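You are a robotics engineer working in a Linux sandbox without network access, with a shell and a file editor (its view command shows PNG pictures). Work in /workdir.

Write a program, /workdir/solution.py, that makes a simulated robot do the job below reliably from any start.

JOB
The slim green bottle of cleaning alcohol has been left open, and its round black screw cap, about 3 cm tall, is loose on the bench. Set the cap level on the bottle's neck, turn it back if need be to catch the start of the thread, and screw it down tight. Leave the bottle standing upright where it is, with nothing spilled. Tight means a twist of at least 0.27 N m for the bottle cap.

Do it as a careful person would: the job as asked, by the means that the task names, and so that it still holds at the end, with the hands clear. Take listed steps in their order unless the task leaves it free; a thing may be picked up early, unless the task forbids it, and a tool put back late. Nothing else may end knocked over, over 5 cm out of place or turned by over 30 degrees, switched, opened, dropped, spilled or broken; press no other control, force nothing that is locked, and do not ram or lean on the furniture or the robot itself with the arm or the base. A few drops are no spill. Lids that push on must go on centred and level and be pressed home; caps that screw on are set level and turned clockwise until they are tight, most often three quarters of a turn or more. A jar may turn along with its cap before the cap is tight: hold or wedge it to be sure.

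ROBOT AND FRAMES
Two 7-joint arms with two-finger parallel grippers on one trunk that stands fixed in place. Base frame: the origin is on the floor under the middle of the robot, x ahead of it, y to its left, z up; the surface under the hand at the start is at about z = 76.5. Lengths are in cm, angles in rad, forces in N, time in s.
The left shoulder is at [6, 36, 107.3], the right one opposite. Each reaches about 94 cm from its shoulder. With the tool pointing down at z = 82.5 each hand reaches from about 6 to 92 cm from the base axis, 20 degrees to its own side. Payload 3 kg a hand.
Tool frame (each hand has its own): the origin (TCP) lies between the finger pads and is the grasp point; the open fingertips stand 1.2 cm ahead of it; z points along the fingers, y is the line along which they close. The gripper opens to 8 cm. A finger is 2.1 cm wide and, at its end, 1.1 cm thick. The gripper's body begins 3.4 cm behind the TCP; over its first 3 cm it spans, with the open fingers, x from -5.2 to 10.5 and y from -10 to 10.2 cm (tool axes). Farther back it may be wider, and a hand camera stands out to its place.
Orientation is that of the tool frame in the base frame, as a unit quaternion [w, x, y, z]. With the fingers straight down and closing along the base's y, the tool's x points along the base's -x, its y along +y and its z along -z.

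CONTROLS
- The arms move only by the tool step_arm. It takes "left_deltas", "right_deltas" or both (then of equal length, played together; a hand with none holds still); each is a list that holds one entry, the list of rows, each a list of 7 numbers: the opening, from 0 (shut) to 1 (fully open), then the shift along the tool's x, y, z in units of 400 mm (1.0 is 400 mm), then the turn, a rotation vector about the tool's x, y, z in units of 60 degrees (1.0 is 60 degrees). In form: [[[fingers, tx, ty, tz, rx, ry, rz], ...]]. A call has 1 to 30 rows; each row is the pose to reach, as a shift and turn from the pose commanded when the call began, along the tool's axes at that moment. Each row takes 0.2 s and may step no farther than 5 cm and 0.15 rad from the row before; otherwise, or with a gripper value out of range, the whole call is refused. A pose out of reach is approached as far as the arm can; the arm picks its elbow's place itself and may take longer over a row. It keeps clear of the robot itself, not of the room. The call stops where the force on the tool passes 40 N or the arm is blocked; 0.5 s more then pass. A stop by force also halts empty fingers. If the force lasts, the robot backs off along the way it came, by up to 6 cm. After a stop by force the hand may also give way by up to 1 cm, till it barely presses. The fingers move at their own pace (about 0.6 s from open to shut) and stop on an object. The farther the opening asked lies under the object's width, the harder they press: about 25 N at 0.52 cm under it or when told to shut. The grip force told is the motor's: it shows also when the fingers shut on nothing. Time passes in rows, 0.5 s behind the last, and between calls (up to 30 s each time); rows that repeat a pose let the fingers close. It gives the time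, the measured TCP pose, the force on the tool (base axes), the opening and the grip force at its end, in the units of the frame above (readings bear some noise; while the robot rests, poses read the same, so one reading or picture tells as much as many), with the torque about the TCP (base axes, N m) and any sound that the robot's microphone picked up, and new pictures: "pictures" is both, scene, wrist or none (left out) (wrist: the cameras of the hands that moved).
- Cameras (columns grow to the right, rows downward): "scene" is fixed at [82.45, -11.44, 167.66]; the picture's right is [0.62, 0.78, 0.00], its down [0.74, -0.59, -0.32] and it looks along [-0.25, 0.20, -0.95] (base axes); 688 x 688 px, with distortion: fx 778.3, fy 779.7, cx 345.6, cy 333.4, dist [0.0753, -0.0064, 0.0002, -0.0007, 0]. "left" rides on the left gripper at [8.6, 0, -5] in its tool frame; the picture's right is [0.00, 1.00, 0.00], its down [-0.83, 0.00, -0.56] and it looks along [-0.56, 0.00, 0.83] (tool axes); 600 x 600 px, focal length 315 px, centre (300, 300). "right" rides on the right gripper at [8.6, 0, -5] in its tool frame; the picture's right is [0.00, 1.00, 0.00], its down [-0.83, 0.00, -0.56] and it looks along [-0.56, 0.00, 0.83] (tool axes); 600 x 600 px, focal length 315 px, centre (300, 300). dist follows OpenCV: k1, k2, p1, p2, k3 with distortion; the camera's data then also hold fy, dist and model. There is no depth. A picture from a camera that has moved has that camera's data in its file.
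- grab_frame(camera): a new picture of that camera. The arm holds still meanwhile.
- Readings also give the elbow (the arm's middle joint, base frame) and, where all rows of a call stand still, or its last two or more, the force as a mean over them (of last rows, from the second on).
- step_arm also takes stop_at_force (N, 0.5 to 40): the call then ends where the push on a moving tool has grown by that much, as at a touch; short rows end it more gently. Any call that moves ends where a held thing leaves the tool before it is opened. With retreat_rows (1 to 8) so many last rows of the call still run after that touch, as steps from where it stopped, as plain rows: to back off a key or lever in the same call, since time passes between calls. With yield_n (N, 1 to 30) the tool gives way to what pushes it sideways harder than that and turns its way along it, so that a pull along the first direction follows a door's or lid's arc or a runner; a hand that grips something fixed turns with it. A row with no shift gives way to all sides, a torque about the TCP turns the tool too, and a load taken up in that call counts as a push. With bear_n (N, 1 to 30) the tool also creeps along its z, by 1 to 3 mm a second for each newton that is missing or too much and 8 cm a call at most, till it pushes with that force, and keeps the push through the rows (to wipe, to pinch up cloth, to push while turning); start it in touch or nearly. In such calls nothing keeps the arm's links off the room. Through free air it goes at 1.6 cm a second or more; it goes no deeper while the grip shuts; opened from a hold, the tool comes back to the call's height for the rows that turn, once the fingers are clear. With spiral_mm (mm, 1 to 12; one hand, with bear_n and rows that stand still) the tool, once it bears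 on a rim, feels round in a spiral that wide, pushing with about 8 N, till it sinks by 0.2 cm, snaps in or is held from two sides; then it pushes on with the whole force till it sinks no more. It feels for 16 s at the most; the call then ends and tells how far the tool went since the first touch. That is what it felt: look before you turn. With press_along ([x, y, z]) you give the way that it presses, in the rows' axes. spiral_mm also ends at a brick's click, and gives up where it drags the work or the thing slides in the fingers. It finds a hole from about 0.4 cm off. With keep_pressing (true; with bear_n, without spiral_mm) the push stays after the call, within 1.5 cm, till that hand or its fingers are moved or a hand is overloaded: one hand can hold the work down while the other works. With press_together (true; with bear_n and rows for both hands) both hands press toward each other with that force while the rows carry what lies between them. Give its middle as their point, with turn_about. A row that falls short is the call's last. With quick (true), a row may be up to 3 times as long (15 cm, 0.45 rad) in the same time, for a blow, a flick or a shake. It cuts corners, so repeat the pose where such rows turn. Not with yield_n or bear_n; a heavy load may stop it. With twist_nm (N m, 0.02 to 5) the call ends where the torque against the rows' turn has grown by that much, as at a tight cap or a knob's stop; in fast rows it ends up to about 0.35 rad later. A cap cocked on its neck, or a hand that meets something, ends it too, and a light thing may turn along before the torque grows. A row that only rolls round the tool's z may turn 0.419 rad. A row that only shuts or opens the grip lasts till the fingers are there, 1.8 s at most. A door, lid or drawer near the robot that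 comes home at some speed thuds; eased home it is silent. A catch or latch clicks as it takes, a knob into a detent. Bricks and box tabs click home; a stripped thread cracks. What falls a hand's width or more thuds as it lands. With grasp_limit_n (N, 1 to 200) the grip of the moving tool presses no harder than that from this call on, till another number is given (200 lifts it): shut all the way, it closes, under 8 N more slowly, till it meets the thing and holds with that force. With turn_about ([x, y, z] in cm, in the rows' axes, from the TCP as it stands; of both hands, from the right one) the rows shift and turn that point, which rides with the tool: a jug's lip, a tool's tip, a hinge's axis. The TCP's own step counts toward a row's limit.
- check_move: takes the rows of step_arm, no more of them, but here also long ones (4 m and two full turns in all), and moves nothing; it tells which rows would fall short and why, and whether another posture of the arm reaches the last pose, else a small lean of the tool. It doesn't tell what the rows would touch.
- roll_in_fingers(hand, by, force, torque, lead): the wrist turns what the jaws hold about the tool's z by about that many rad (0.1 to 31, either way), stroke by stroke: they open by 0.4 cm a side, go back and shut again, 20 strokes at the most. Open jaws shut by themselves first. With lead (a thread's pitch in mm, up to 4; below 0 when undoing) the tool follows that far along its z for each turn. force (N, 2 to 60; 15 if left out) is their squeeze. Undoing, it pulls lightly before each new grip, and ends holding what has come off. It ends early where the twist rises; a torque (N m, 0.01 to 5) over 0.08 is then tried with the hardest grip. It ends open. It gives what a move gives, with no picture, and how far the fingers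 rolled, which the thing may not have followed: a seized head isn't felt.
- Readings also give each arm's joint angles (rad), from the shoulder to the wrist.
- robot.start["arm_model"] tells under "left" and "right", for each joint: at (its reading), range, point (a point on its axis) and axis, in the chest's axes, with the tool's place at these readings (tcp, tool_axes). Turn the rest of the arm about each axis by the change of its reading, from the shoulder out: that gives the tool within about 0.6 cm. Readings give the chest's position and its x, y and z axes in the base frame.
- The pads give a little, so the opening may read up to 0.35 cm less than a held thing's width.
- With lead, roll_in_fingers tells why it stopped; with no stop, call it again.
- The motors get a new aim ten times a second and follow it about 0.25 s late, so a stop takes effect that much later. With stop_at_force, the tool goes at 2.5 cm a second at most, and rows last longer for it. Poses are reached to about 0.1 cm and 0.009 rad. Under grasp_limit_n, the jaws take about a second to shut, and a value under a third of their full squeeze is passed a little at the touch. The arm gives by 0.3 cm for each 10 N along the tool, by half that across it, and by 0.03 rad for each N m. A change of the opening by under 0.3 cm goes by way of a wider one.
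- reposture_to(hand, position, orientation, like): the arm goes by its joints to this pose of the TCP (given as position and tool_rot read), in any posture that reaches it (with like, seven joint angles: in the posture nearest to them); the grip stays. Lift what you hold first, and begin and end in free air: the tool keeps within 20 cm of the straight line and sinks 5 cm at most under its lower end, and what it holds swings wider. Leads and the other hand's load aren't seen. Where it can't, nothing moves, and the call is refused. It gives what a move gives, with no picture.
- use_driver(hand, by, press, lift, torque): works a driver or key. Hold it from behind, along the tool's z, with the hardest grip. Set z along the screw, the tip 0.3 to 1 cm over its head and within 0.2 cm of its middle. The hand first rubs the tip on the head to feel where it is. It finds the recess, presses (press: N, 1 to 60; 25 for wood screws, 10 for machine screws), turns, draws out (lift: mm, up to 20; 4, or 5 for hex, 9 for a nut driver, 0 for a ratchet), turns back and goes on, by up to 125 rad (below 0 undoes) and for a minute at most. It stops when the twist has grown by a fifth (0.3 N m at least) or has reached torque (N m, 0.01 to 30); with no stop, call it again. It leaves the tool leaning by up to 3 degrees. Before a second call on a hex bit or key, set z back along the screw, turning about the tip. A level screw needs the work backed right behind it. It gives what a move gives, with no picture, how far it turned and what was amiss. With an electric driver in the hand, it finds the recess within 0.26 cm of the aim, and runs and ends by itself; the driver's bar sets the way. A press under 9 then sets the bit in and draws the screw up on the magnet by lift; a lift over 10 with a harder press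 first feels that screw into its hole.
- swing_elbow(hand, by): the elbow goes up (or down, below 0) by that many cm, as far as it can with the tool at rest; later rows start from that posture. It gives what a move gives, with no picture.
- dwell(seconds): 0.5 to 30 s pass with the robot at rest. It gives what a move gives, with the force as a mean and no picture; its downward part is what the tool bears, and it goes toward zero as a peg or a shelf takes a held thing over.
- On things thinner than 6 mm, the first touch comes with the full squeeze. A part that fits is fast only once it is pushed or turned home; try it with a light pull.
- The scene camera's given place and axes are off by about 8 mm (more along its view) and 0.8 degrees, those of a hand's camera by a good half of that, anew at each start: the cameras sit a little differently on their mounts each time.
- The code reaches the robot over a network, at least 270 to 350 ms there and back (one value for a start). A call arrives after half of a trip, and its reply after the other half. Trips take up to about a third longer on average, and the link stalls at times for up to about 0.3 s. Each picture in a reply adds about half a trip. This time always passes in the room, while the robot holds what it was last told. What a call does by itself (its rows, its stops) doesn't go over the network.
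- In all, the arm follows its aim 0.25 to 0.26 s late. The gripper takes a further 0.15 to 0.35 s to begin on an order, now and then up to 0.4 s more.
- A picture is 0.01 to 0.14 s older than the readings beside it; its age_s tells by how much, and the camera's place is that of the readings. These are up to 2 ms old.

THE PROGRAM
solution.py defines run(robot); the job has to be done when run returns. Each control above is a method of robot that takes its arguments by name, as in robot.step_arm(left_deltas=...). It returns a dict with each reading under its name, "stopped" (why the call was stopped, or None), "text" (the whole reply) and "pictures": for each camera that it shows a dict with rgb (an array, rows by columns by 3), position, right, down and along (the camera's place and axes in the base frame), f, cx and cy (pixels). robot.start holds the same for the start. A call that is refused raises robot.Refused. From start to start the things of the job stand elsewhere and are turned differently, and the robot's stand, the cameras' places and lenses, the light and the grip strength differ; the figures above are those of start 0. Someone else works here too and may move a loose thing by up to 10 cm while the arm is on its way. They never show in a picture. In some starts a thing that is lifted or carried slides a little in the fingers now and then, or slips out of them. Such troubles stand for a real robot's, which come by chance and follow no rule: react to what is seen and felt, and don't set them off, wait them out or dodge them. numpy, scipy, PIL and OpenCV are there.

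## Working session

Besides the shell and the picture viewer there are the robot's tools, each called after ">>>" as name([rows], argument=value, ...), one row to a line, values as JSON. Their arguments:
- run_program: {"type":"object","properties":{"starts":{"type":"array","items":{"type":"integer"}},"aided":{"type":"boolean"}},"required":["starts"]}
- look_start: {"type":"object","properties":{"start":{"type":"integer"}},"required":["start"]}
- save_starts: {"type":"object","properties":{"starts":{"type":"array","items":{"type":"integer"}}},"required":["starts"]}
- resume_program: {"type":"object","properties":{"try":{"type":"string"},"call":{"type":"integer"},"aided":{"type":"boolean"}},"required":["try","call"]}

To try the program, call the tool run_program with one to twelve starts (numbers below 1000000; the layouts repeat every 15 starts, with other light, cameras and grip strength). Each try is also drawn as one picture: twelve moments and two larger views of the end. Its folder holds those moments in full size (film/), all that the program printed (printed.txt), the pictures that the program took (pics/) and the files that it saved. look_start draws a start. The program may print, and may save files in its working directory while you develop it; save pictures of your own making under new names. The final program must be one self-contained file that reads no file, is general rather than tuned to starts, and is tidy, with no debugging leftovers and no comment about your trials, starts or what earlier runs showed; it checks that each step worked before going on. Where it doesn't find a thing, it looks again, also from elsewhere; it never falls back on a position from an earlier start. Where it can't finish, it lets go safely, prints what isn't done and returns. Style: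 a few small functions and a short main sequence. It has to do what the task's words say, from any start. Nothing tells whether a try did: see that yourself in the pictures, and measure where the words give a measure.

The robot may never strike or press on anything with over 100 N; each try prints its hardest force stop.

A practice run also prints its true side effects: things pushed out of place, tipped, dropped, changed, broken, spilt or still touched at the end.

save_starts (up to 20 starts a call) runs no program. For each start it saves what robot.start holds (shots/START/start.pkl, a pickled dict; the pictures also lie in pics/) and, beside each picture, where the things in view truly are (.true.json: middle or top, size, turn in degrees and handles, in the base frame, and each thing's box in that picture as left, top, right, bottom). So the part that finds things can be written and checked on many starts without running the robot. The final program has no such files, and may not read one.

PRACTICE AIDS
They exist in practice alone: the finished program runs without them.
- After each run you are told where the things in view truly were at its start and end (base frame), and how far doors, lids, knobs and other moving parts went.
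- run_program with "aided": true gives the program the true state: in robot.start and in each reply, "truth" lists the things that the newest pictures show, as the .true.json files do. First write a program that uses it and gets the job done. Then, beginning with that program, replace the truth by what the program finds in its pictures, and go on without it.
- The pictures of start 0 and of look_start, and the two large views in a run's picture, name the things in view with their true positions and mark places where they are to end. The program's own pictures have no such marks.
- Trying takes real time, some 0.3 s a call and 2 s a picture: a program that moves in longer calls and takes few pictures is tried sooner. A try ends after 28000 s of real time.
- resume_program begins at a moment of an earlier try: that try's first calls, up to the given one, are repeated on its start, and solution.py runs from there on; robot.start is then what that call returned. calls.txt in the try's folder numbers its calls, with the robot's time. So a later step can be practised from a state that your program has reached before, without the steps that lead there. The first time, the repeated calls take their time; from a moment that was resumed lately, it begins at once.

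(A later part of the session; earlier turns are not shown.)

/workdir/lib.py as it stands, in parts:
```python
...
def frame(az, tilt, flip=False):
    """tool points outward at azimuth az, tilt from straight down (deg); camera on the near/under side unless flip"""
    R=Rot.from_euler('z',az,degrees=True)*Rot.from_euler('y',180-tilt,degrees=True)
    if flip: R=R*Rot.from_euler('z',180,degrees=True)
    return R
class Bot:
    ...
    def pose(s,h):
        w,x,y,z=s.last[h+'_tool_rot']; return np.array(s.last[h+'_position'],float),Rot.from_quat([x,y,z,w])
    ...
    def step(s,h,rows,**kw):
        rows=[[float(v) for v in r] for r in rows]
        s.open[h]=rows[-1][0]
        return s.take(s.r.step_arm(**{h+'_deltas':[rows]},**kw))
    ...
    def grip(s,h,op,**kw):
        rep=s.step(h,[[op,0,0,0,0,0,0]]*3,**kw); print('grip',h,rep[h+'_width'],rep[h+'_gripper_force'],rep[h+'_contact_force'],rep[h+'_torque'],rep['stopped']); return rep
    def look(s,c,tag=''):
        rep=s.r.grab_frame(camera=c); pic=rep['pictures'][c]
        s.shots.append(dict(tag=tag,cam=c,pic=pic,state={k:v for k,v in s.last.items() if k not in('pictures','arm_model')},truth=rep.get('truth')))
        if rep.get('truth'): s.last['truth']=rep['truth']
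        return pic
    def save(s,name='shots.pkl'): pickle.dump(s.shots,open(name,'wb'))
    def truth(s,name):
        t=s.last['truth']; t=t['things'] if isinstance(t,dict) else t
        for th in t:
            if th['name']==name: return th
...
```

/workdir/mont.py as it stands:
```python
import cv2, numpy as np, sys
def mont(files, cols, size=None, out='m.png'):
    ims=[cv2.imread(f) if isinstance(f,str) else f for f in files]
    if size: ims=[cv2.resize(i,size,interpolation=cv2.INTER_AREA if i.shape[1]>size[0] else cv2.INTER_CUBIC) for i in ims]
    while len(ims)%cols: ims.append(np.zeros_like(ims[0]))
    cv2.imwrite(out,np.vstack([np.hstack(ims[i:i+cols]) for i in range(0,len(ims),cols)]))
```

>>> resume_program(try="013_start8", call=30, aided=true)

```text
start 8: the program ran to its end; ended at 114 s after 55 calls; force stops 0; side effects: alcohol/cap is still touched; picture: runs/015_start8/film.png
truly, at the start (base frame, cm): alcohol bottle middle [81.8, -2.7, 84.0], turned -164.0 degrees; short stand iron plug middle [58.7, -23.0, 80.1], turned 90.0 degrees; iron strip switch middle [58.6, -17.5, 78.1], turned to -12.0 degrees (shut -12.0, open 12.0); spring stand iron plug middle [58.7, -29.0, 80.1], turned 90.0 degrees; tweezers middle [57.9, 32.2, 75.5], turned 76.0 degrees; tweezer leaf middle [58.2, 30.9, 75.4], turned to -0.0 degrees (shut 0.0, open 4.0); bottle cap middle [67.0, 25.0, 76.5], turned -90.0 degrees; empty bulb housing middle [65.0, 7.8, 76.9], turned 71.0 degrees; desoldering pump middle [70.7, 17.5, 76.3], turned -173.0 degrees; worn green sponge middle [71.8, -11.2, 78.0]; spring stand iron cord middle [72.1, -19.8, 78.0]; pump release button middle [74.6, 17.9, 77.5], slid to -0.0 (shut 0.0, open 0.3);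 red probe lead middle [60.5, 41.2, 75.3]; red test probe middle [64.4, 39.6, 75.5], turned 97.0 degrees
truly, at the end (base frame, cm): alcohol bottle middle [81.8, -2.7, 84.0], turned -164.0 degrees; bottle cap middle [81.8, -2.5, 93.2], turned -124.0 degrees; spring stand iron cord middle [72.1, -19.8, 78.0]; spare led board middle [77.0, -15.1, 79.3], turned -93.0 degrees; worn green sponge middle [71.8, -11.2, 78.0]; short stand iron cord middle [73.1, -21.3, 77.1]; flux brush middle [74.1, -23.9, 77.0], turned -85.0 degrees; spare led bulb middle [80.9, -15.3, 78.4], turned -93.0 degrees; spring stand iron heat wheel middle [94.8, 2.5, 87.8], turned to 162.0 degrees (shut 0.0, open 270.0); spare bulb diffuser middle [79.5, -23.0, 78.3], turned -90.0 degrees; iron strip switch middle [58.6, -17.5, 78.1], turned to -12.0 degrees (shut -12.0, open 12.0); teal sponge middle [74.7, -3.6, 78.3]; short stand iron heat wheel middle [87.4, 10.8, 83.3], turned to 162.0 degrees (shut 0.0, open 270.0); broken charger shell middle [88.0, 0.2, 77.1], turned -70.0 degrees; broken plug shell middle [83.5, -9.3, 77.0], turned -40.0 degrees; spring stand soldering iron middle [99.2, 3.8, 84.7], turned -163.0 degrees
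truly, parts that move: iron strip switch turns from -12 (shut) to 12 (open) degrees: -12 at the start, -12 to -12 on the way, -12 at the end; tweezer leaf turns from 0 (shut) to 4 (open) degrees: -0 at the start, -0 to -0 on the way, -0 at the end; pump release button slides from 0 (shut) to 3 (open) mm: -0 at the start, -0 to -0 on the way, -0 at the end; pump plunger slides from 0 (shut) to 40 (open) mm: 38 at the start, 38 to 38 on the way, 38 at the end; short stand iron heat wheel turns from 0 (shut) to 270 (open) degrees: 162 at the start, 162 to 162 on the way, 162 at the end; multimeter dial turns from 0 (shut) to 345 (open) degrees: 345 at the start, 345 to 345 on the way, 345 at the end; spring stand iron heat wheel turns from 0 (shut) to 270 (open) degrees: 162 at the start, 162 to 162 on the way, 162 at the end
-0.2 0 [81.64 -2.75 94.07] [81.65 -2.76 93.79] [-0.56, 0.26, 3.12] [0.03, 0.0, 0.02] 
-0.15 0 [81.71 -2.66 94.08] [81.68 -2.66 93.77] [-0.32, 0.26, 3.04] [0.0, 0.01, -0.02] 
-0.1 0 [81.7  -2.68 94.09] [81.76 -2.74 93.78] [-0.35, 0.23, 3.74] [-0.03, -0.06, 0.01] 
-0.05 0 [81.8  -2.65 94.09] [81.79 -2.66 93.79] [-0.22, 0.5, 2.78] [0.0, 0.0, 0.01] 
-0.0 0 [81.78 -2.7  94.07] [81.83 -2.66 93.79] [0.26, 0.21, 3.25] [-0.02, 0.01, 0.02] 
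0.05 0 [81.88 -2.65 94.03] [81.88 -2.68 93.78] [-0.25, 0.31, 3.64] [0.01, 0.04, 0.02] 
0.1 0 [81.88 -2.67 94.11] [81.89 -2.71 93.81] [-0.5, 0.45, 3.61] [-0.04, 0.04, 0.01] 
0.15 0 [81.99 -2.6  93.99] [81.95 -2.7  93.81] [-0.21, 0.48, 4.62] [0.02, 0.08, 0.03] 
0.2 0 [82.   -2.63 94.01] [82.08 -2.7  93.79] [-0.36, 0.5, 4.82] [0.03, 0.06, 0.0] 
0 -0.2 [81.84 -2.91 94.03] [81.88 -2.92 93.79] [-0.45, 0.4, 3.51] [0.05, 0.05, 0.03] 
0 -0.15 [81.83 -2.78 94.02] [81.84 -2.79 93.48] [0.05, 0.05, -0.29] [-0.01, -0.02, 0.01] IN
0 -0.1 [81.82 -2.78 94.03] [81.85 -2.8  93.55] [-0.16, 0.07, -0.32] [-0.03, 0.0, 0.03] IN
0 -0.05 [81.93 -2.69 94.02] [81.89 -2.71 93.77] [-0.08, -0.06, 4.02] [-0.01, 0.01, 0.0] 
0 -0.0 [81.89 -2.7  94.02] [81.87 -2.7  93.53] [-0.28, -0.19, -0.11] [0.02, -0.04, 0.01] IN
0 0.05 [81.87 -2.54 94.02] [81.81 -2.64 93.79] [-0.13, 0.24, 3.8] [0.0, 0.0, 0.0] 
0 0.1 [81.88 -2.56 94.05] [81.86 -2.58 93.79] [0.19, 0.04, 3.77] [-0.03, 0.02, -0.01] 
0 0.15 [81.92 -2.51 94.09] [81.89 -2.51 93.78] [0.29, -0.32, 3.82] [-0.05, -0.02, -0.01] 
0 0.2 [81.88 -2.52 94.  ] [81.87 -2.48 93.78] [-0.08, 0.34, 4.05] [-0.04, 0.07, 0.0] 
{'name': 'bottle cap', 'centre': [81.8, -2.5, 93.2], 'size': [2.5, 2.5, 3.0], 'yaw': -124.0, 'tilt': 0, 'foot_top_z': [91.7, 94.7]} {'name': 'alcohol bottle', 'centre': [81.8, -2.7, 84.0], 'size': [4.1, 4.1, 15.0], 'yaw': -164.0, 'tilt': 0, 'foot_top_z': [76.5, 91.5]}
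```

```bash
cd /workdir; cat > cal.py <<'EOF'
import pickle,cv2,numpy as np,itertools,sys,time
from scipy.spatial.transform import Rotation as Rot
from scipy.optimize import least_squares
np.set_printoptions(precision=3,suppress=True,linewidth=170)
def axes(p): return np.array([p['right'],p['down'],p['along']],float).T
def feats(p):
    g=cv2.cvtColor(np.ascontiguousarray(p['rgb']),cv2.COLOR_RGB2GRAY)
    kp,d=cv2.SIFT_create(contrastThreshold=.02,enable_precise_upscale=True).detectAndCompute(g,None)
    uv=np.array([k.pt for k in kp]); keep=uv[:,1]<385
    r=np.c_[(uv-[p['cx'],p['cy']]+OFF)/p['f'],np.ones(len(uv))]
    d=np.sqrt(d/d.sum(1,keepdims=True))
    return r[keep],d[keep]
OFF=0.5
def calib(pics,verbose=True,half=None):
    F=[feats(p) for p in pics]; A=[axes(p) for p in pics]; C=[np.array(p['position'],float) for p in pics]
    I=[];J=[];U=[];V=[]
    for i,j in itertools.combinations(range(len(pics)),2):
        if np.linalg.norm(C[i]-C[j])<4: continue
        m=cv2.BFMatcher().knnMatch(F[i][1],F[j][1],k=2); m=[a for a,b in m if a.distance<.8*b.distance]
        I+=[i]*len(m); J+=[j]*len(m); U+=[F[i][0][a.queryIdx] for a in m]; V+=[F[j][0][a.trainIdx] for a in m]
    I,J,U,V,A,C=map(np.array,(I,J,U,V,A,C))
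    def res(x):
        B=A@Rot.from_rotvec(x[3:]).as_matrix(); c=C+A@x[:3]
        u=np.einsum('nij,nj->ni',B[I],U); v=np.einsum('nij,nj->ni',B[J],V); t=c[J]-c[I]
        a=np.cross(t,u); b=np.cross(t,v)
        return 315*(a*v).sum(1)/np.sqrt((a*a).sum(1)+(b*b).sum(1))
    x=np.zeros(6); k=np.abs(res(x))<15
    if half is not None: k&=np.random.default_rng(half).random(len(k))<.5
    for s in (4,1.5,.5):
        r=least_squares(lambda x:res(x)[k],x,loss='cauchy',f_scale=s,x_scale=[1,1,1,.02,.02,.02]); x=r.x
    e=np.abs(res(x)); good=k&(e<1)
    Jm=np.array([(res(x+1e-5*np.eye(6)[i])-res(x))[good]/1e-5 for i in range(6)]).T
    sd=np.sqrt(np.diag(np.linalg.inv(Jm.T@Jm)))*e[good].std()*1.7
    if verbose: print('n',len(k),k.sum(),good.sum(),'med',np.median(e[good]).round(2),'x',x[:3],np.degrees(x[3:]),'sd',sd[:3],np.degrees(sd[3:]),{(int(i),int(j)):int((good&(I==i)&(J==j)).sum()) for i,j in sorted(set(zip(I,J))) if (good&(I==i)&(J==j)).sum()>8})
    return x
if __name__=='__main__':
  for run,st in (('011_start8',8),('012_start8',8),('013_start8',8),('013_start4',4),('012_start9',9)):
    S=pickle.load(open(f'runs/{run}/shots.pkl','rb')); s0=pickle.load(open(f'shots/{st}/start.pkl','rb'))
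    for cam in('left','right'):
        pics=[s0['pictures'][cam]]+[s['pic'] for s in S if s['cam']==cam][:5]
        if len(pics)<3: continue
        t=time.time(); print(run,cam,end=' '); calib(pics)
  print({k:v for k,v in pics[0].items() if k!='rgb'})
EOF
python cal.py
```

```text
011_start8 left n 655 439 296 med 0.26 x [ 0.021  0.214 -1.34 ] [ 0.117 -0.012 -0.389] sd [0.023 0.121 0.553] [0.026 0.028 0.164] {(0, 1): 93, (0, 2): 16, (0, 3): 15, (0, 4): 11, (1, 2): 24, (2, 3): 38, (3, 4): 30, (3, 5): 39}
011_start8 right n 676 473 361 med 0.23 x [ 0.054 -0.158 -0.529] [-0.229  0.091  0.534] sd [0.026 0.073 0.043] [0.028 0.032 0.036] {(0, 1): 49, (2, 3): 21, (2, 4): 16, (2, 5): 21, (3, 4): 24, (3, 5): 16, (4, 5): 188}
012_start8 left n 444 251 171 med 0.27 x [-0.075 -0.16   0.258] [ 0.124  0.083 -0.057] sd [0.026 0.024 0.044] [0.029 0.033 0.072] {(0, 1): 17, (0, 2): 22, (0, 3): 11, (1, 2): 22, (1, 3): 15, (2, 3): 21, (2, 5): 10, (3, 4): 29}
013_start8 left n 488 263 172 med 0.31 x [-0.064 -0.059  0.438] [ 0.295  0.088 -0.363] sd [0.031 0.017 0.047] [0.022 0.039 0.061] {(0, 1): 25, (0, 2): 17, (1, 2): 20, (1, 3): 15, (2, 3): 12, (3, 4): 37, (3, 5): 31}
013_start8 right n 601 327 228 med 0.22 x [-0.078  0.361 -0.503] [-0.011  0.066  0.443] sd [0.022 0.079 0.028] [0.027 0.031 0.032] {(0, 1): 47, (1, 2): 24, (1, 4): 27, (2, 3): 38, (2, 4): 12, (3, 4): 17, (4, 5): 17}
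013_start4 left n 412 246 147 med 0.31 x [-0.019  0.349  0.158] [0.666 0.033 0.099] sd [0.022 0.018 0.047] [0.022 0.04  0.088] {(0, 1): 19, (0, 2): 31, (0, 3): 12, (1, 2): 25, (2, 3): 12, (3, 4): 13, (3, 5): 22}
013_start4 right n 634 355 257 med 0.19 x [-0.184  0.118  0.765] [0.412 0.313 0.173] sd [0.023 0.058 0.018] [0.043 0.046 0.03 ] {(0, 1): 48, (0, 4): 10, (0, 5): 9, (1, 2): 31, (1, 3): 14, (1, 4): 24, (1, 5): 23, (2, 3): 38, (2, 4): 9, (2, 5): 9, (3, 4): 16, (3, 5): 19}
012_start9 left n 512 293 172 med 0.24 x [ 0.332 -0.418  0.54 ] [-0.414 -0.423 -0.601] sd [0.018 0.015 0.036] [0.023 0.025 0.056] {(0, 1): 23, (0, 2): 14, (0, 3): 10, (1, 2): 20, (1, 3): 14, (1, 4): 9, (1, 5): 11, (2, 3): 23, (3, 4): 27}
{'position': array([ 42.94, -25.31, 110.41]), 'right': array([-0.002,  1.   , -0.001]), 'down': array([0.828, 0.002, 0.561]), 'along': array([ 0.561, -0.   , -0.828]), 'f': 314.8, 'cx': 300.0, 'cy': 300.0, 'age_s': 0.116}
```

```bash
cd /workdir; ls runs/013_start8/pics | head -8; python - <<'EOF'
import pickle,cv2,numpy as np
from mont import mont
ims=[]
s0=pickle.load(open('shots/8/start.pkl','rb'))
ims.append(s0['pictures']['left']['rgb'])
for run in ('011_start8','012_start8','013_start8'):
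    S=pickle.load(open(f'runs/{run}/shots.pkl','rb')); ims.append(S[0]['pic']['rgb']); print({k:v for k,v in S[0]['pic'].items() if k!='rgb'},S[0]['state']['left_position'],S[0]['state']['left_tool_rot'])
mont([np.ascontiguousarray(i[380:500,100:220,::-1]) for i in ims],4,(420,420),'v/a.png')
EOF
```

```text
000_left.json
000_left.png
000_right.json
000_right.png
000_scene.json
000_scene.png
002_left.json
002_left.png
{'position': array([ 51.41,  19.96, 104.93]), 'right': array([1.e-03, 1.e+00, 6.e-04]), 'down': array([ 0.8269, -0.0011,  0.5623]), 'along': array([ 5.623e-01, -1.000e-04, -8.269e-01]), 'f': 314.8, 'cx': 300.0, 'cy': 300.0, 'age_s': 0.025} [60.02, 19.95, 99.95] [-0.001, 0.001, 1.0, 0.0]
{'position': array([ 60.02,  28.62, 104.89]), 'right': array([ 1.0e+00,  3.0e-04, -3.2e-03]), 'down': array([ 0.0019, -0.8265,  0.563 ]), 'along': array([-0.0025, -0.563 , -0.8265]), 'f': 314.8, 'cx': 300.0, 'cy': 300.0, 'age_s': 0.022} [59.99, 20.0, 99.89] [-0.001, 0.708, 0.706, -0.002]
{'position': array([ 60.04,  28.6 , 104.94]), 'right': array([ 1.    , -0.0013,  0.0024]), 'down': array([-0.0025, -0.8269,  0.5623]), 'along': array([ 0.0012, -0.5623, -0.8269]), 'f': 314.8, 'cx': 300.0, 'cy': 300.0, 'age_s': 0.049} [60.01, 19.98, 99.92] [0.001, 0.708, 0.706, 0.001]
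```

View /workdir/v/a.png

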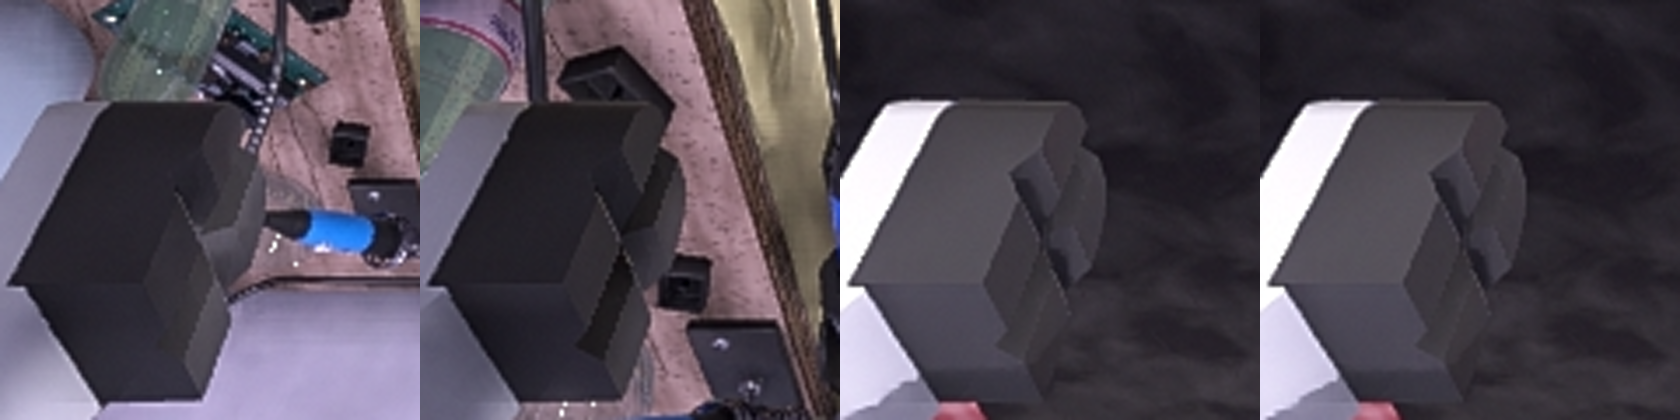

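```bash
cd /workdir; cat > cal2.py <<'EOF'
from cal import *
s0=pickle.load(open('shots/8/start.pkl','rb'))
def load(cam,runs,n=5):
    pics=[s0['pictures'][cam]]
    for run in runs: pics+=[s['pic'] for s in pickle.load(open(f'runs/{run}/shots.pkl','rb')) if s['cam']==cam][:n]
    return pics
for cam,runs in(('left',('011_start8','012_start8','013_start8')),('right',('011_start8','013_start8'))):
    pics=load(cam,runs,4 if cam=='left' else 5)
    F=[feats(p) for p in pics]; A=[axes(p) for p in pics]; C=[np.array(p['position'],float) for p in pics]
    I=[];J=[];U=[];V=[]
    for i,j in itertools.combinations(range(len(pics)),2):
        if np.linalg.norm(C[i]-C[j])<3: continue
        m=cv2.BFMatcher().knnMatch(F[i][1],F[j][1],k=2); m=[a for a,b in m if a.distance<.8*b.distance]
        I+=[i]*len(m); J+=[j]*len(m); U+=[F[i][0][a.queryIdx] for a in m]; V+=[F[j][0][a.trainIdx] for a in m]
    I,J,U,V,A,C=map(np.array,(I,J,U,V,A,C)); n=len(pics)
    def res(x,y=None,intr=(0,0)):
        B=A@Rot.from_rotvec(x[3:6]).as_matrix(); c=C+A@x[:3]
        if y is not None: y=y.reshape(-1,6); B=Rot.from_rotvec(y[:,3:]).as_matrix()@B; c=c+y[:,:3]
        f=lambda U:np.c_[U[:,:2]*(1+intr[0]+intr[1]*(U[:,:2]**2).sum(1,keepdims=True)),U[:,2]]
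        u=np.einsum('nij,nj->ni',B[I],f(U)); v=np.einsum('nij,nj->ni',B[J],f(V)); t=c[J]-c[I]
        a=np.cross(t,u); b=np.cross(t,v)
        return 315*(a*v).sum(1)/np.sqrt((a*a).sum(1)+(b*b).sum(1))
    x=np.zeros(6); k=np.abs(res(x))<15
    for s in (4,1.5,.5): x=least_squares(lambda x:res(x)[k],x,loss='cauchy',f_scale=s,x_scale=[1,1,1,.02,.02,.02]).x
    e=res(x); k=np.abs(e)<2.5; print(cam,k.sum(),np.median(np.abs(e[k])),x[:3],np.degrees(x[3:]))
    z=least_squares(lambda z:res(z[:6],None,z[6:])[k],np.r_[x,0,0],loss='cauchy',f_scale=.5).x; print(' intr',np.median(np.abs(res(z[:6],None,z[6:])[k])),z[:3],np.degrees(z[3:6]),z[6:])
    w=np.tile([.3/.1]*3+[.3/.005]*3,n)
    z=least_squares(lambda z:np.r_[res(z[:6],z[6:])[k],z[6:]*w],np.r_[x,np.zeros(6*n)],loss='cauchy',f_scale=.5,x_scale=np.tile([1,1,1,.02,.02,.02],n+1)).x
    print(' free',np.median(np.abs(res(z[:6],z[6:])[k])),z[:3],np.degrees(z[3:6])); y=z[6:].reshape(-1,6); print(np.c_[C,y[:,:3],np.degrees(y[:,3:])].round(2))
EOF
python cal2.py
```

```text
left 1369 0.41519272723551937 [-0.019 -0.16   0.248] [ 0.067  0.016 -0.094]
 intr 0.4127487047596537 [-0.004 -0.132  0.127] [ 0.061  0.019 -0.158] [-0.005 -0.   ]
 free 0.34396476364023015 [-0.136 -0.271  0.449] [-0.033  0.262 -0.225]
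[[ 41.58  21.46 119.07   0.02  -0.05  -0.01  -0.09   0.04   0.08]
 [ 51.41  19.96 104.93  -0.07   0.12   0.01  -0.2   -0.1   -0.03]
 [ 69.52  25.03 104.64   0.01   0.02  -0.01   0.12   0.05  -0.04]
 [ 69.41  25.1   91.58  -0.09   0.03  -0.05  -0.09  -0.23  -0.03]
 [ 69.6   24.94  86.83  -0.04  -0.03  -0.02  -0.1    0.03   0.05]
 [ 60.02  28.62 104.89   0.06  -0.06   0.15   0.22   0.08   0.07]
 [ 71.1   25.06 104.15   0.01   0.01   0.02   0.12  -0.03  -0.04]
 [ 71.32  24.98  91.05   0.07  -0.01   0.01   0.02   0.23  -0.04]
 [ 71.24  24.94  86.31  -0.     0.02   0.    -0.19   0.09  -0.03]
 [ 60.04  28.6  104.94  -0.06  -0.02  -0.11   0.06  -0.32   0.08]
 [ 71.22  25.13 103.93   0.04   0.06  -0.01   0.02  -0.03  -0.05]
 [ 71.03  25.04  91.03  -0.    -0.04   0.     0.11  -0.07  -0.01]
 [ 71.23  25.05  86.24   0.03  -0.01   0.06  -0.01   0.17  -0.04]]
right 1843 0.3122813218072573 [ 0.023  0.035 -0.523] [-0.133  0.011  0.492]
 intr 0.3072700119362443 [ 0.01  -0.005 -0.526] [-0.15  0.04  0.48] [-0.002  0.003]
 free 0.22786107077373066 [-0.045  0.264 -0.465] [-0.     0.079  0.381]
[[ 41.27 -12.61 119.89   0.05   0.06   0.06  -0.05  -0.    -0.04]
 [ 40.74 -28.34 108.09  -0.01  -0.03  -0.03   0.09  -0.1   -0.03]
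 [ 62.56   0.6   87.28   0.01   0.     0.    -0.03   0.02   0.13]
 [ 63.39  -9.37  86.53  -0.02   0.     0.01  -0.03   0.06   0.01]
 [ 66.62 -20.66  85.39  -0.01  -0.01  -0.02  -0.07  -0.02  -0.09]
 [ 64.05 -23.93  86.4    0.02   0.03   0.01  -0.03   0.01  -0.06]
 [ 45.7  -23.31 106.08  -0.04  -0.03  -0.01   0.07  -0.05  -0.03]
 [ 56.56   1.77  97.51   0.02  -0.06  -0.01   0.11  -0.02   0.14]
 [ 56.58   1.71  86.45  -0.01  -0.02  -0.02   0.     0.01   0.13]
 [ 57.73 -11.37  86.47  -0.01   0.03   0.    -0.03   0.01  -0.02]
 [ 64.67 -23.05  86.47   0.     0.03   0.01  -0.05  -0.05  -0.11]]
```

```bash
cd /workdir; cat > cal3.py <<'EOF'
from cal import *
def get(run,cam,i): return [s['pic'] for s in pickle.load(open(f'runs/{run}/shots.pkl','rb')) if s['cam']==cam][i]
def cmp(a,b,z=75.5):
    ga,gb=[cv2.cvtColor(np.ascontiguousarray(p['rgb']),cv2.COLOR_RGB2GRAY) for p in(a,b)]
    m=np.zeros_like(ga); m[20:380,20:580]=1
    p=cv2.goodFeaturesToTrack(ga,300,.03,8,mask=m); q,s,_=cv2.calcOpticalFlowPyrLK(ga,gb,p,None,winSize=(15,15)); p=p[:,0];q=q[:,0]
    r=np.c_[(p+.5-300)/a['f'],np.ones(len(p))]@axes(a).T; X=a['position']+r*((z-a['position'][2])/r[:,2:])
    Y=(X-b['position'])@axes(b); pred=Y[:,:2]/Y[:,2:]*b['f']+299.5
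    print('actual',np.median(q-p,0),'pred',np.median(pred-p,0),'diff',np.median(q-pred,0),'mad',np.median(np.abs(q-pred-np.median(q-pred,0)),0),a['age_s'],b['age_s'])
for i in range(4): cmp(get('012_start8','left',i),get('013_start8','left',i))
cmp(get('013_start8','left',3),get('013_start8','left',4))
cmp(get('012_start8','left',3),get('013_start8','left',4))
R=[s for s in pickle.load(open(f'runs/013_start8/shots.pkl','rb')) if s['cam']=='right']
for s in R: print(s['tag'],s['pic']['position'],s['pic']['along'])
cmp(R[4]['pic'],R[7]['pic']);cmp(R[8]['pic'],R[7]['pic'])
EOF
python cal3.py
```

```text
actual [-2.19  -0.539] pred [-1.919 -0.499] diff [-0.258 -0.114] mad [0.111 0.081] 0.022 0.049
actual [-1.273 -0.458] pred [-1.387 -0.65 ] diff [0.053 0.15 ] mad [0.145 0.104] 0.022 0.051
actual [ 0.065 -7.367] pred [ 0.168 -6.795] diff [ 0.067 -0.668] mad [0.109 0.605] 0.044 0.022
actual [ 1.378 -0.624] pred [ 1.411 -1.275] diff [0.338 0.597] mad [0.242 0.114] 0.037 0.024
actual [1.736 0.595] pred [2.131 1.26 ] diff [-0.331 -0.693] mad [0.265 0.287] 0.024 0.034
actual [ 4.377 -0.227] pred [ 3.776 -0.133] diff [ 0.039 -0.125] mad [0.402 0.264] 0.037 0.034
survey [ 45.7  -23.31 106.08] [ 0.846  0.305 -0.437]
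neck [56.56  1.77 97.51] [ 0.968 -0.169 -0.187]
neck [56.58  1.71 86.45] [ 0.969 -0.167 -0.184]
neck [ 57.73 -11.37  86.47] [ 0.925  0.333 -0.184]
neck [ 64.67 -23.05  86.47] [ 0.631  0.752 -0.191]
hover [ 64.69 -23.01  86.48] [ 0.631  0.752 -0.191]
hover [ 57.2  -12.51  86.53] [ 0.91   0.367 -0.19 ]
hover [ 64.74 -23.19  86.41] [ 0.637  0.748 -0.187]
on [ 64.72 -23.16  86.42] [ 0.637  0.748 -0.187]
released [ 64.73 -23.16  86.41] [ 0.637  0.748 -0.187]
clear [ 64.73 -23.16  86.41] [ 0.637  0.748 -0.187]
actual [ 3.998 -1.079] pred [ 3.627 -1.725] diff [0.483 0.428] mad [0.625 0.399] 0.029 0.046
actual [ 0.255 -0.006] pred [-0.032  0.096] diff [ 0.279 -0.104] mad [0.173 0.07 ] 0.025 0.046
```

```bash
cd /workdir; cat > head2.py <<'EOF'
import sys; sys.path.insert(0,'/workdir')
from lib import *
def azi(h,p): return np.degrees(np.arctan2(p[1]-(36 if h=='left' else -36),p[0]-6))
def hd(a): return np.array([np.cos(np.radians(a)),np.sin(np.radians(a)),0])
def at(p,z): return np.array([p[0],p[1],z])
class B2(Bot):
    quiet=False
    def move(s,h,p,R=None,op=None,step=3.,turn=.12,**kw):
        R=R or s.pose(h)[1]; op=s.open[h] if op is None else op
        while True:
            rows=s.rows(h,p,R,op,step,turn)
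            rep=s.step(h,rows[:30],**kw)
            if len(rows)<=30 or rep['stopped']: break
        q,Q=s.pose(h); bad=np.linalg.norm(q-p)>.5 or rep['stopped'] or np.linalg.norm(rep[h+'_contact_force'])>3
        if bad or not s.quiet: print(h[0],np.round(p,1),np.round(rep[h+'_joint angles'],1),*(('BAD',np.round(q-p,1),rep[h+'_contact_force'],(rep['stopped'] or '')[:80],[l[60:] for l in rep['text'].split('\n') if 'out of reach' in l]) if bad else ()))
        if bad and np.linalg.norm(q-p)>1.5: s.save(); raise SystemError('bad')
        return rep
def nudge(b,h,ds,op=None,**kw):
    R=b.pose(h)[1]; op=b.open[h] if op is None else op
    return b.step(h,[[op,*(R.inv().apply(d)/40),0,0,0] for d in ds],**kw)
def tr(b,tag,cam='right'):
    b.look(cam,tag); c=b.truth('bottle cap'); o=b.truth('alcohol bottle')
    print('   ',tag,'t',b.last['t'],'cap',c and (c['centre'],c['yaw'],c['tilt']),'bot',o and (o['centre'],o['yaw'],o['tilt']))
EOF
cat head2.py > solution.py; cat >> solution.py <<'EOF'
def run(robot):
    b=B2(robot)
    bot=np.array(b.truth('alcohol bottle')['centre'])
    b.move('right',[52,-42,106],frame(0,0))
    b.move('left',[60,20,100],frame(0,0)); b.look('left','survey')
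    cap=np.array(b.truth('bottle cap')['centre']); a=azi('left',cap)+10
    for az in (-60,-120):
        b.move('left',at(cap-6*hd(az),97),frame(az,0)); b.look('left','survey')
    for az,z in ((a+40,95),(a,95)):
        b.move('left',at(cap,z),frame(az,35,True)); b.look('left','survey')
    b.move('left',[52,42,104])
    ar=azi('right',bot)
    for az,t,d,z in ((ar-40,0,8,100),(ar-25,20,8,100),(ar-25,45,8,100),(ar-25,45,8,89),(ar-25,45,8,100),(ar-25,10,8,100),(ar+40,0,8,100),(ar+35,45,10,100),(ar+35,45,10,89),(ar+35,45,16,89)):
        b.move('right',at(bot-d*hd(az),z),frame(az,t)); b.look('right','neck')
    b.move('left',at(cap,95)); b.quiet=True
    b.move('left',at(cap,82),frame(a,35,True),op=.6); b.look('left','cap')
    cap=np.array(b.truth('bottle cap')['centre'])
    b.move('left',at(cap,77.3),frame(a,35,True),step=1,stop_at_force=5); b.look('left','cap')
    b.grip('left',0); b.look('left','held'); off=b.pose('left')[0]-cap
    b.move('left',at(cap,96))
    a0=a; a=azi('left',bot)+8; u=hd(a)*(off@hd(a0))
    b.move('left',at(bot,97),frame(a,35,True))
    b.move('left',at(bot+u,94.4),frame(a,35,True)); b.look('left','hover'); tr(b,'hover')
    rim=93+off[2]
    for k in range(30):
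        aim=bot+u+.045*np.sqrt(k)*hd(137.5*k); p=b.pose('left')[0]
        rep=nudge(b,'left',[at(p,rim+.5)-p,at(aim,rim+.3)-p,at(aim,rim+.3)-p]+[at(aim,rim-.35)-p]*3)
        print(k,b.pose('left')[0]-at(bot+u,rim),rep['left_mean force'])
        if rep['left_mean force'][2]<1.5: break
    for k in range(8):
        rep=nudge(b,'left',[[0,0,-.25]]*3); print(k,b.pose('left')[0]-at(bot+u,rim),rep['left_mean force'])
        if rep['left_mean force'][2]>2.5: break
    tr(b,'on')
    b.grip('left',.6); b.quiet=False
    p,R=b.pose('left')
    b.move('left',p+[0,0,6],R); tr(b,'clear')
    b.move('right',b.pose('right')[0]+[0,0,11])
    b.move('right',[55,-42,106],frame(30,0))
    aH=(azi('left',bot)+ar)/2+8
    b.move('left',at(bot-10*hd(aH),100),frame(aH,50,True))
    b.move('left',at(bot-10*hd(aH),97),frame(aH,90,True)); b.look('left','H')
    b.move('left',at(bot-6*hd(aH),86.2),frame(aH,90,True),op=.72); b.look('left','H')
    b.move('left',at(bot,86.2),frame(aH,90,True),step=1); tr(b,'H','left')
    b.save()
EOF
```

```text
(no output)
```

>>> run_program(starts=[8,4], aided=true)

```text
start 8: the program ran to its end; ended at 93 s after 63 calls; force stops 0; side effects: none; picture: runs/016_start8/film.png
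truly, at the start (base frame, cm): alcohol bottle middle [81.8, -2.7, 84.0], turned -164.0 degrees; short stand iron plug middle [58.7, -23.0, 80.1], turned 90.0 degrees; iron strip switch middle [58.6, -17.5, 78.1], turned to -12.0 degrees (shut -12.0, open 12.0); spring stand iron plug middle [58.7, -29.0, 80.1], turned 90.0 degrees; tweezers middle [57.9, 32.2, 75.5], turned 76.0 degrees; tweezer leaf middle [58.2, 30.9, 75.4], turned to -0.0 degrees (shut 0.0, open 4.0); bottle cap middle [67.0, 25.0, 76.5], turned -90.0 degrees; empty bulb housing middle [65.0, 7.8, 76.9], turned 71.0 degrees; desoldering pump middle [70.7, 17.5, 76.3], turned -173.0 degrees; worn green sponge middle [71.8, -11.2, 78.0]; spring stand iron cord middle [72.1, -19.8, 78.0]; pump release button middle [74.6, 17.9, 77.5], slid to -0.0 (shut 0.0, open 0.3); red probe lead middle [60.5, 41.2, 75.3]; red test probe middle [64.4, 39.6, 75.5], turned 97.0 degrees
truly, at the end (base frame, cm): alcohol bottle middle [81.8, -2.6, 84.0], turned -164.0 degrees; bottle cap middle [81.8, -2.6, 91.6], turned -109.0 degrees; teal sponge middle [74.7, -3.6, 78.3]; broken charger shell middle [88.0, 0.2, 77.1], turned -70.0 degrees; broken plug shell middle [83.5, -9.3, 77.0], turned -40.0 degrees; spring stand iron heat wheel middle [94.8, 2.5, 87.8], turned to 162.0 degrees (shut 0.0, open 270.0); spare led bulb middle [80.9, -15.3, 78.4], turned -93.0 degrees; short stand iron heat wheel middle [87.4, 10.8, 83.3], turned to 162.0 degrees (shut 0.0, open 270.0); spare led board middle [77.0, -15.1, 79.3], turned -93.0 degrees; scrap circuit board middle [93.4, -6.8, 77.2], turned -145.0 degrees; worn green sponge middle [71.8, -11.2, 78.0]; short stand soldering iron middle [92.7, 10.3, 81.5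], turned 175.0 degrees; spring stand soldering iron middle [99.2, 3.8, 84.7], turned -163.0 degrees; memory chip middle [82.1, 10.4, 75.1], turned -80.0 degrees; spare iron tip middle [93.2, 10.9, 76.5], turned -95.0 degrees; plastic tub middle [92.8, -19.5, 84.0], turned -90.0 degrees
truly, parts that move: iron strip switch turns from -12 (shut) to 12 (open) degrees: -12 at the start, -12 to -12 on the way, -12 at the end; tweezer leaf turns from 0 (shut) to 4 (open) degrees: -0 at the start, -0 to -0 on the way, -0 at the end; pump release button slides from 0 (shut) to 3 (open) mm: -0 at the start, -0 to -0 on the way, -0 at the end; pump plunger slides from 0 (shut) to 40 (open) mm: 38 at the start, 38 to 38 on the way, 38 at the end; short stand iron heat wheel turns from 0 (shut) to 270 (open) degrees: 162 at the start, 162 to 162 on the way, 162 at the end; multimeter dial turns from 0 (shut) to 345 (open) degrees: 345 at the start, 345 to 345 on the way, 345 at the end; multimeter power button slides from 0 (shut) to 2 (open) mm: -0 at the start, -0 to -0 on the way, -0 at the end; spring stand iron heat wheel turns from 0 (shut) to 270 (open) degrees: 162 at the start, 162 to 162 on the way, 162 at the end
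r [ 52 -42 106] [ 0.1 -0.2 -0.2  2.4 -0.1  1.  -0.1]
l [ 60  20 100] [ 0.1  0.1  0.2  2.1 -0.   0.9  0.3]
l [64.  30.2 97. ] [-0.1  0.2  0.2  2.1 -0.   0.9 -0.9]
l [70.  30.2 97. ] [-0.2  0.4  0.3  1.8 -0.1  1.  -1.9]
l [67. 25. 95.] [ 0.1  0.3  0.1  2.1 -1.   0.6 -1.4]
l [67. 25. 95.] [-0.1  0.3  0.1  2.2 -1.1  0.1 -2. ]
l [ 52  42 104] [ 0.1 -0.4 -0.2  2.8  0.1  0.1 -3.4]
r [ 74.1  -0.5 100. ] [ 0.5  0.8  0.   1.  -0.   1.3  0.8]
r [ 73.8  -2.5 100. ] [ 0.5  0.6 -0.   1.5 -0.2  0.7  0.6]
r [ 73.8  -2.5 100. ] [ 0.9  0.5 -0.5  1.8 -0.7  0.2  1.2]
r [73.8 -2.5 89. ] [ 0.9  0.8 -0.6  1.7 -0.8  0.   1.4]
r [ 73.8  -2.5 100. ] [ 0.9  0.5 -0.5  1.8 -0.7  0.2  1.2]
r [ 73.8  -2.5 100. ] [ 0.5  0.6  0.   1.4 -0.1  1.   0.5]
r [ 78.3  -9.9 100. ] [ 0.2  0.8  0.2  1.  -0.2  1.3 -0.7]
r [ 76.6 -11.2 100. ] [-0.3  0.6  0.7  1.8  0.5  0.4 -1.3]
r [ 76.6 -11.2  89. ] [-0.3  0.8  0.7  1.8  0.5  0.2 -1.4]
r [ 73.5 -16.4  89. ] [-0.5  0.8  0.8  1.9  0.5  0.2 -1.5]
l [67. 25. 95.] [-0.1  0.3  0.1  2.2 -1.1  0.1 -2. ]
grip left 2.46 24.7 [0.2, 0.4, -0.7] [0.02, 0.0, 0.01] None
    hover t 62.0 cap ([81.8, -2.8, 93.6], -109.0, 0) bot ([81.8, -2.7, 84.0], -164.0, 0)
0 [-0.02  0.08 -0.04] [-0.8, 0.05, 4.07]
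1 [-0.11  0.01 -0.05] [0.67, 0.23, 7.83]
2 [ 0.06 -0.04 -0.07] [-0.46, 0.51, 11.61]
3 [-0.    0.09 -1.33] [-0.12, -0.27, -0.74]
0 [ 0.02  0.07 -1.37] [0.1, 0.09, 1.34]
1 [ 0.01  0.07 -1.38] [0.04, 0.0, 5.04]
    on t 73.9 cap ([81.8, -2.6, 91.6], -109.0, 0) bot ([81.8, -2.6, 84.0], -164.0, 0)
grip left 4.84 0.0 [-0.7, -0.3, -0.4] [-0.02, 0.02, 0.0] None
l [81.8 -2.6 98.4] [ 0.2  0.9  0.4  1.2 -0.7  0.5 -2.6]
    clear t 77.9 cap ([81.8, -2.6, 91.6], -109.0, 0) bot ([81.8, -2.6, 84.0], -164.0, 0)
r [ 73.4 -16.4  99.9] [-0.6  0.5  0.9  2.   0.6  0.3 -1.4]
r [ 55 -42 106] [-0.7 -0.2  0.6  2.3  0.1  1.  -0.7]
l [ 71.9  -3.8 100. ] [ 0.6  0.6  0.   1.6 -1.2  0.6 -1.5]
l [71.9 -3.8 97. ] [ 0.9  0.7 -0.2  1.7 -2.1  1.  -0.5]
l [75.8 -3.4 86.2] [ 0.8  1.  -0.2  1.5 -2.1  1.  -0.5]
l [81.8 -2.7 86.2] [ 0.7  1.1 -0.2  1.2 -2.1  0.9 -0.5]
    H t 92.3 cap ([81.8, -2.6, 91.6], -109.0, 0) bot ([81.8, -2.6, 84.0], -164.0, 0)

start 4: the program ran to its end; ended at 103 s after 69 calls; force stops 0; side effects: none; picture: runs/016_start4/film.png
truly, at the start (base frame, cm): alcohol bottle middle [71.3, -12.7, 84.0], turned -72.0 degrees; short stand iron plug middle [48.7, -33.0, 80.1], turned 90.0 degrees; spring stand iron cord middle [62.1, -29.8, 78.0]; worn green sponge middle [61.8, -21.2, 78.0]; iron strip switch middle [48.6, -27.5, 78.1], turned to -12.0 degrees (shut -12.0, open 12.0); spare led board middle [67.0, -25.1, 79.3], turned -93.0 degrees; spring stand iron plug middle [48.7, -39.0, 80.1], turned 90.0 degrees; short stand iron cord middle [63.1, -31.3, 77.1]; bottle cap middle [57.0, 15.0, 76.5], turned -90.0 degrees; flux brush middle [64.1, -33.9, 77.0], turned -85.0 degrees; spare led bulb middle [70.9, -25.3, 78.4], turned -93.0 degrees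; spare bulb diffuser middle [69.5, -33.0, 78.3], turned -90.0 degrees; teal sponge middle [64.7, -13.6, 78.3]; thread seal tape spool middle [61.1, 27.0, 76.3], turned -90.0 degrees; bridge rectifier middle [61.2, 21.0, 75.2], turned -98.0 degrees; tweezer leaf middle [48.2, 20.9, 75.4], turned to -0.0 degrees (shut 0.0, open 4.0)
truly, at the end (base frame, cm): alcohol bottle middle [71.5, -12.6, 84.0], turned -72.0 degrees; bottle cap middle [71.5, -12.6, 91.6], turned -107.0 degrees; teal sponge middle [64.7, -13.6, 78.3]; broken plug shell middle [73.5, -19.3, 77.0], turned -40.0 degrees; broken charger shell middle [78.0, -9.8, 77.1], turned -70.0 degrees; spring stand iron heat wheel middle [84.8, -7.5, 87.8], turned to 162.0 degrees (shut 0.0, open 270.0); spare led bulb middle [70.9, -25.3, 78.4], turned -93.0 degrees; spare led board middle [67.0, -25.1, 79.3], turned -93.0 degrees; worn green sponge middle [61.8, -21.2, 78.0]; short stand iron heat wheel middle [77.4, 0.8, 83.3], turned to 162.0 degrees (shut 0.0, open 270.0); scrap circuit board middle [83.4, -16.8, 77.2], turned -145.0 degrees; short stand soldering iron middle [82.7, 0.3, 81.5], turned 175.0 degrees; spring stand soldering iron middle [89.2, -6.2, 84.7], turned -163.0 degrees; memory chip middle [72.1, 0.4, 75.1], turned -80.0 degrees; plastic tub middle [82.8, -29.5, 84.0], turned -90.0 degrees; spare iron tip middle [83.2, 0.9, 76.5], turned -95.0 degrees
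truly, parts that move: iron strip switch turns from -12 (shut) to 12 (open) degrees: -12 at the start, -12 to -12 on the way, -12 at the end; tweezer leaf turns from 0 (shut) to 4 (open) degrees: -0 at the start, -0 to -0 on the way, -0 at the end; pump release button slides from 0 (shut) to 3 (open) mm: -0 at the start, -0 to -0 on the way, -0 at the end; pump plunger slides from 0 (shut) to 40 (open) mm: 38 at the start, 38 to 38 on the way, 38 at the end; multimeter dial turns from 0 (shut) to 345 (open) degrees: 345 at the start, 345 to 345 on the way, 345 at the end; multimeter power button slides from 0 (shut) to 2 (open) mm: -0 at the start, -0 to -0 on the way, -0 at the end; short stand iron heat wheel turns from 0 (shut) to 270 (open) degrees: 162 at the start, 162 to 162 on the way, 162 at the end; spring stand iron heat wheel turns from 0 (shut) to 270 (open) degrees: 162 at the start, 162 to 162 on the way, 162 at the end
r [ 52 -42 106] [-0.  -0.2 -0.1  2.4 -0.   1.  -0.1]
l [ 60  20 100] [ 0.2  0.1  0.1  2.1 -0.   0.9  0.3]
l [54.  20.2 97. ] [ 0.2  0.   0.1  2.3 -0.   0.8 -0.7]
l [60.  20.2 97. ] [ 0.1  0.2  0.2  2.1 -0.   0.8 -1.8]
l [57. 15. 95.] [ 0.3  0.1  0.1  2.3 -1.1  0.6 -1.3]
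l [57. 15. 95.] [ 0.2  0.1  0.   2.4 -1.4  0.  -1.8]
l [ 52  42 104] [ 0.6 -0.5 -0.8  2.8 -0.4  0.2 -3.2]
r [ 63.8  -9.9 100. ] [ 0.3  0.3  0.2  1.8 -0.1  1.   0.8]
r [ 63.3 -12.  100. ] [ 0.3  0.2  0.1  2.1 -0.4  0.6  0.8]
r [ 63.3 -12.  100. ] [ 0.5  0.2 -0.1  2.2 -1.4  0.3  1.8]
r [ 63.3 -12.   89. ] [-0.3  0.5  0.7  2.1 -1.9  0.6  2.1]
r [ 63.3 -12.  100. ] [-0.4  0.2  0.8  2.2 -1.5  0.5  1.8]
r [ 63.3 -12.  100. ] [-0.6  0.4  1.   2.  -0.6  0.9  0.9]
r [ 67.3 -19.6 100. ] [-0.7  0.7  1.2  1.8 -0.7  1.2 -0.4]
r [ 65.5 -20.9 100. ] [-1.2  0.9  1.3  2.3 -0.8  0.2 -0.4]
r [ 65.5 -20.9  89. ] [-1.   0.9  1.   2.2 -0.9  0.  -0.4]
r [ 62.  -25.7  89. ] [-1.2  0.9  1.1  2.4 -0.9  0.  -0.5]
l [57. 15. 95.] [ 0.1  0.1  0.1  2.4 -1.4  0.  -1.7]
grip left 2.38 29.8 [-1.2, -0.1, -0.1] [0.01, 0.01, -0.02] None
    hover t 61.7 cap ([71.4, -12.6, 93.4], -107.0, 0) bot ([71.3, -12.7, 84.0], -72.0, 0)
0 [ 0.   -0.1  -0.05] [-0.58, -0.12, 5.05]
1 [-0.09  0.01 -0.06] [-0.4, 0.38, 8.65]
2 [ 0.02 -0.15 -0.05] [-0.55, 0.67, 11.75]
3 [-0.03  0.05 -0.05] [-0.76, 0.33, 15.77]
4 [-0.06  0.02 -0.09] [-0.63, 1.15, 21.79]
5 [ 0.1  -0.09 -0.09] [-0.85, 0.67, 23.99]
6 [-0.04  0.06 -0.15] [-1.18, 0.43, 26.49]
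7 [-0.04 -0.02 -1.51] [0.31, 0.98, 12.42]
8 [ 0.07  0.2  -1.13] [-0.08, 0.16, -1.44]
0 [ 0.14  0.16 -1.37] [0.23, 0.07, -1.46]
1 [ 0.13  0.14 -1.52] [0.13, -0.02, 1.97]
2 [ 0.12  0.13 -1.52] [0.11, 0.02, 5.45]
    on t 85.3 cap ([71.4, -12.6, 91.7], -107.0, 0) bot ([71.5, -12.6, 84.0], -72.0, 0)
grip left 4.81 0.1 [0.6, -0.2, 0.4] [-0.01, -0.03, -0.03] None
l [ 71.4 -12.6  98.3] [ 0.3  0.8  0.4  1.5 -0.8  0.5 -2.5]
    clear t 89.4 cap ([71.5, -12.6, 91.6], -107.0, 0) bot ([71.5, -12.6, 84.0], -72.0, 0)
r [ 61.8 -25.7 100. ] [-1.4  0.9  1.5  2.4 -0.8  0.3 -0.5]
r [ 55 -42 106] [-1.9  0.6  1.9  2.2 -0.6  1.2 -0.2]
l [ 61.3 -12.6 100. ] [ 0.7  0.5  0.1  1.8 -1.3  0.6 -1.4]
l [ 61.3 -12.6  97. ] [ 1.   0.6 -0.1  1.8 -2.1  1.1 -0.6]
l [ 65.3 -12.6  86.2] [ 1.   0.9 -0.1  1.6 -2.1  1.1 -0.4]
l [ 71.3 -12.7  86.2] [ 0.9  1.  -0.1  1.4 -2.1  1.  -0.5]
    H t 102.7 cap ([71.5, -12.6, 91.6], -107.0, 0) bot ([71.5, -12.6, 84.0], -72.0, 0)
```

```bash
cd /workdir; cat head2.py > solution.py; cat >> solution.py <<'EOF'
def path(b,h,poses,op,frm=None,**kw):
    p0,R0=frm or b.pose(h)
    return b.step(h,[[op,*(R0.inv().apply(p-p0)/40),*((R0.inv()*R).as_rotvec()/(np.pi/3))] for p,R in poses],**kw)
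def run(robot):
    b=B2(robot); b.open['left']=.72
    bot=b.pose('left')[0]; ar=azi('right',bot); aH=(azi('left',bot)+ar)/2+8
    b.grip('left',0); tr(b,'held','left')
    bot=at(b.truth('alcohol bottle')['centre'],0)
    lean=float(np.clip((np.hypot(bot[0]-6,bot[1]+36)-78)*2.8,0,20)); print('lean',lean,aH,ar)
    a0,a1=aH+28,aH-22
    b.move('right',at(bot-5*hd(ar),104),frame(a0,lean),op=.5)
    b.move('right',at(bot,97),frame(a0,lean),op=.5); tr(b,'over')
    b.move('right',at(bot,92.6),frame(a0,lean),step=1); tr(b,'at'); b.quiet=True
    z=92.6
    for k in range(12):
        rep=b.grip('right',0); p=b.pose('right')[0]
        rep=path(b,'right',[(p-[0,0,.1+.055*s],frame(a0+(a1-a0)*s,lean)) for s in np.linspace(0,1,15)]+[(p-[0,0,.155],frame(a1,lean))]*2,0,frm=(p,frame(a0,lean)),twist_nm=.35)
        print(k,b.pose('right')[0],'az %.0f'%(b.pose('right')[1].as_euler('xyz',degrees=True)[2]%360-180),rep['right_contact_force'],rep['right_torque'],rep['left_torque'],(rep['stopped'] or '')[:150],[l[:200] for l in rep['text'].split('\n') if 'out of reach' in l or 'sound' in l]); tr(b,'stroke')
        if rep['stopped']: break
        b.step('right',[[.45,0,0,0,0,0,0]]); z-=.055
        b.move('right',at(bot,z),frame(a0,lean))
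    print(rep['text'])
    b.look('left','end'); b.save()
EOF
```

```text
(no output)
```

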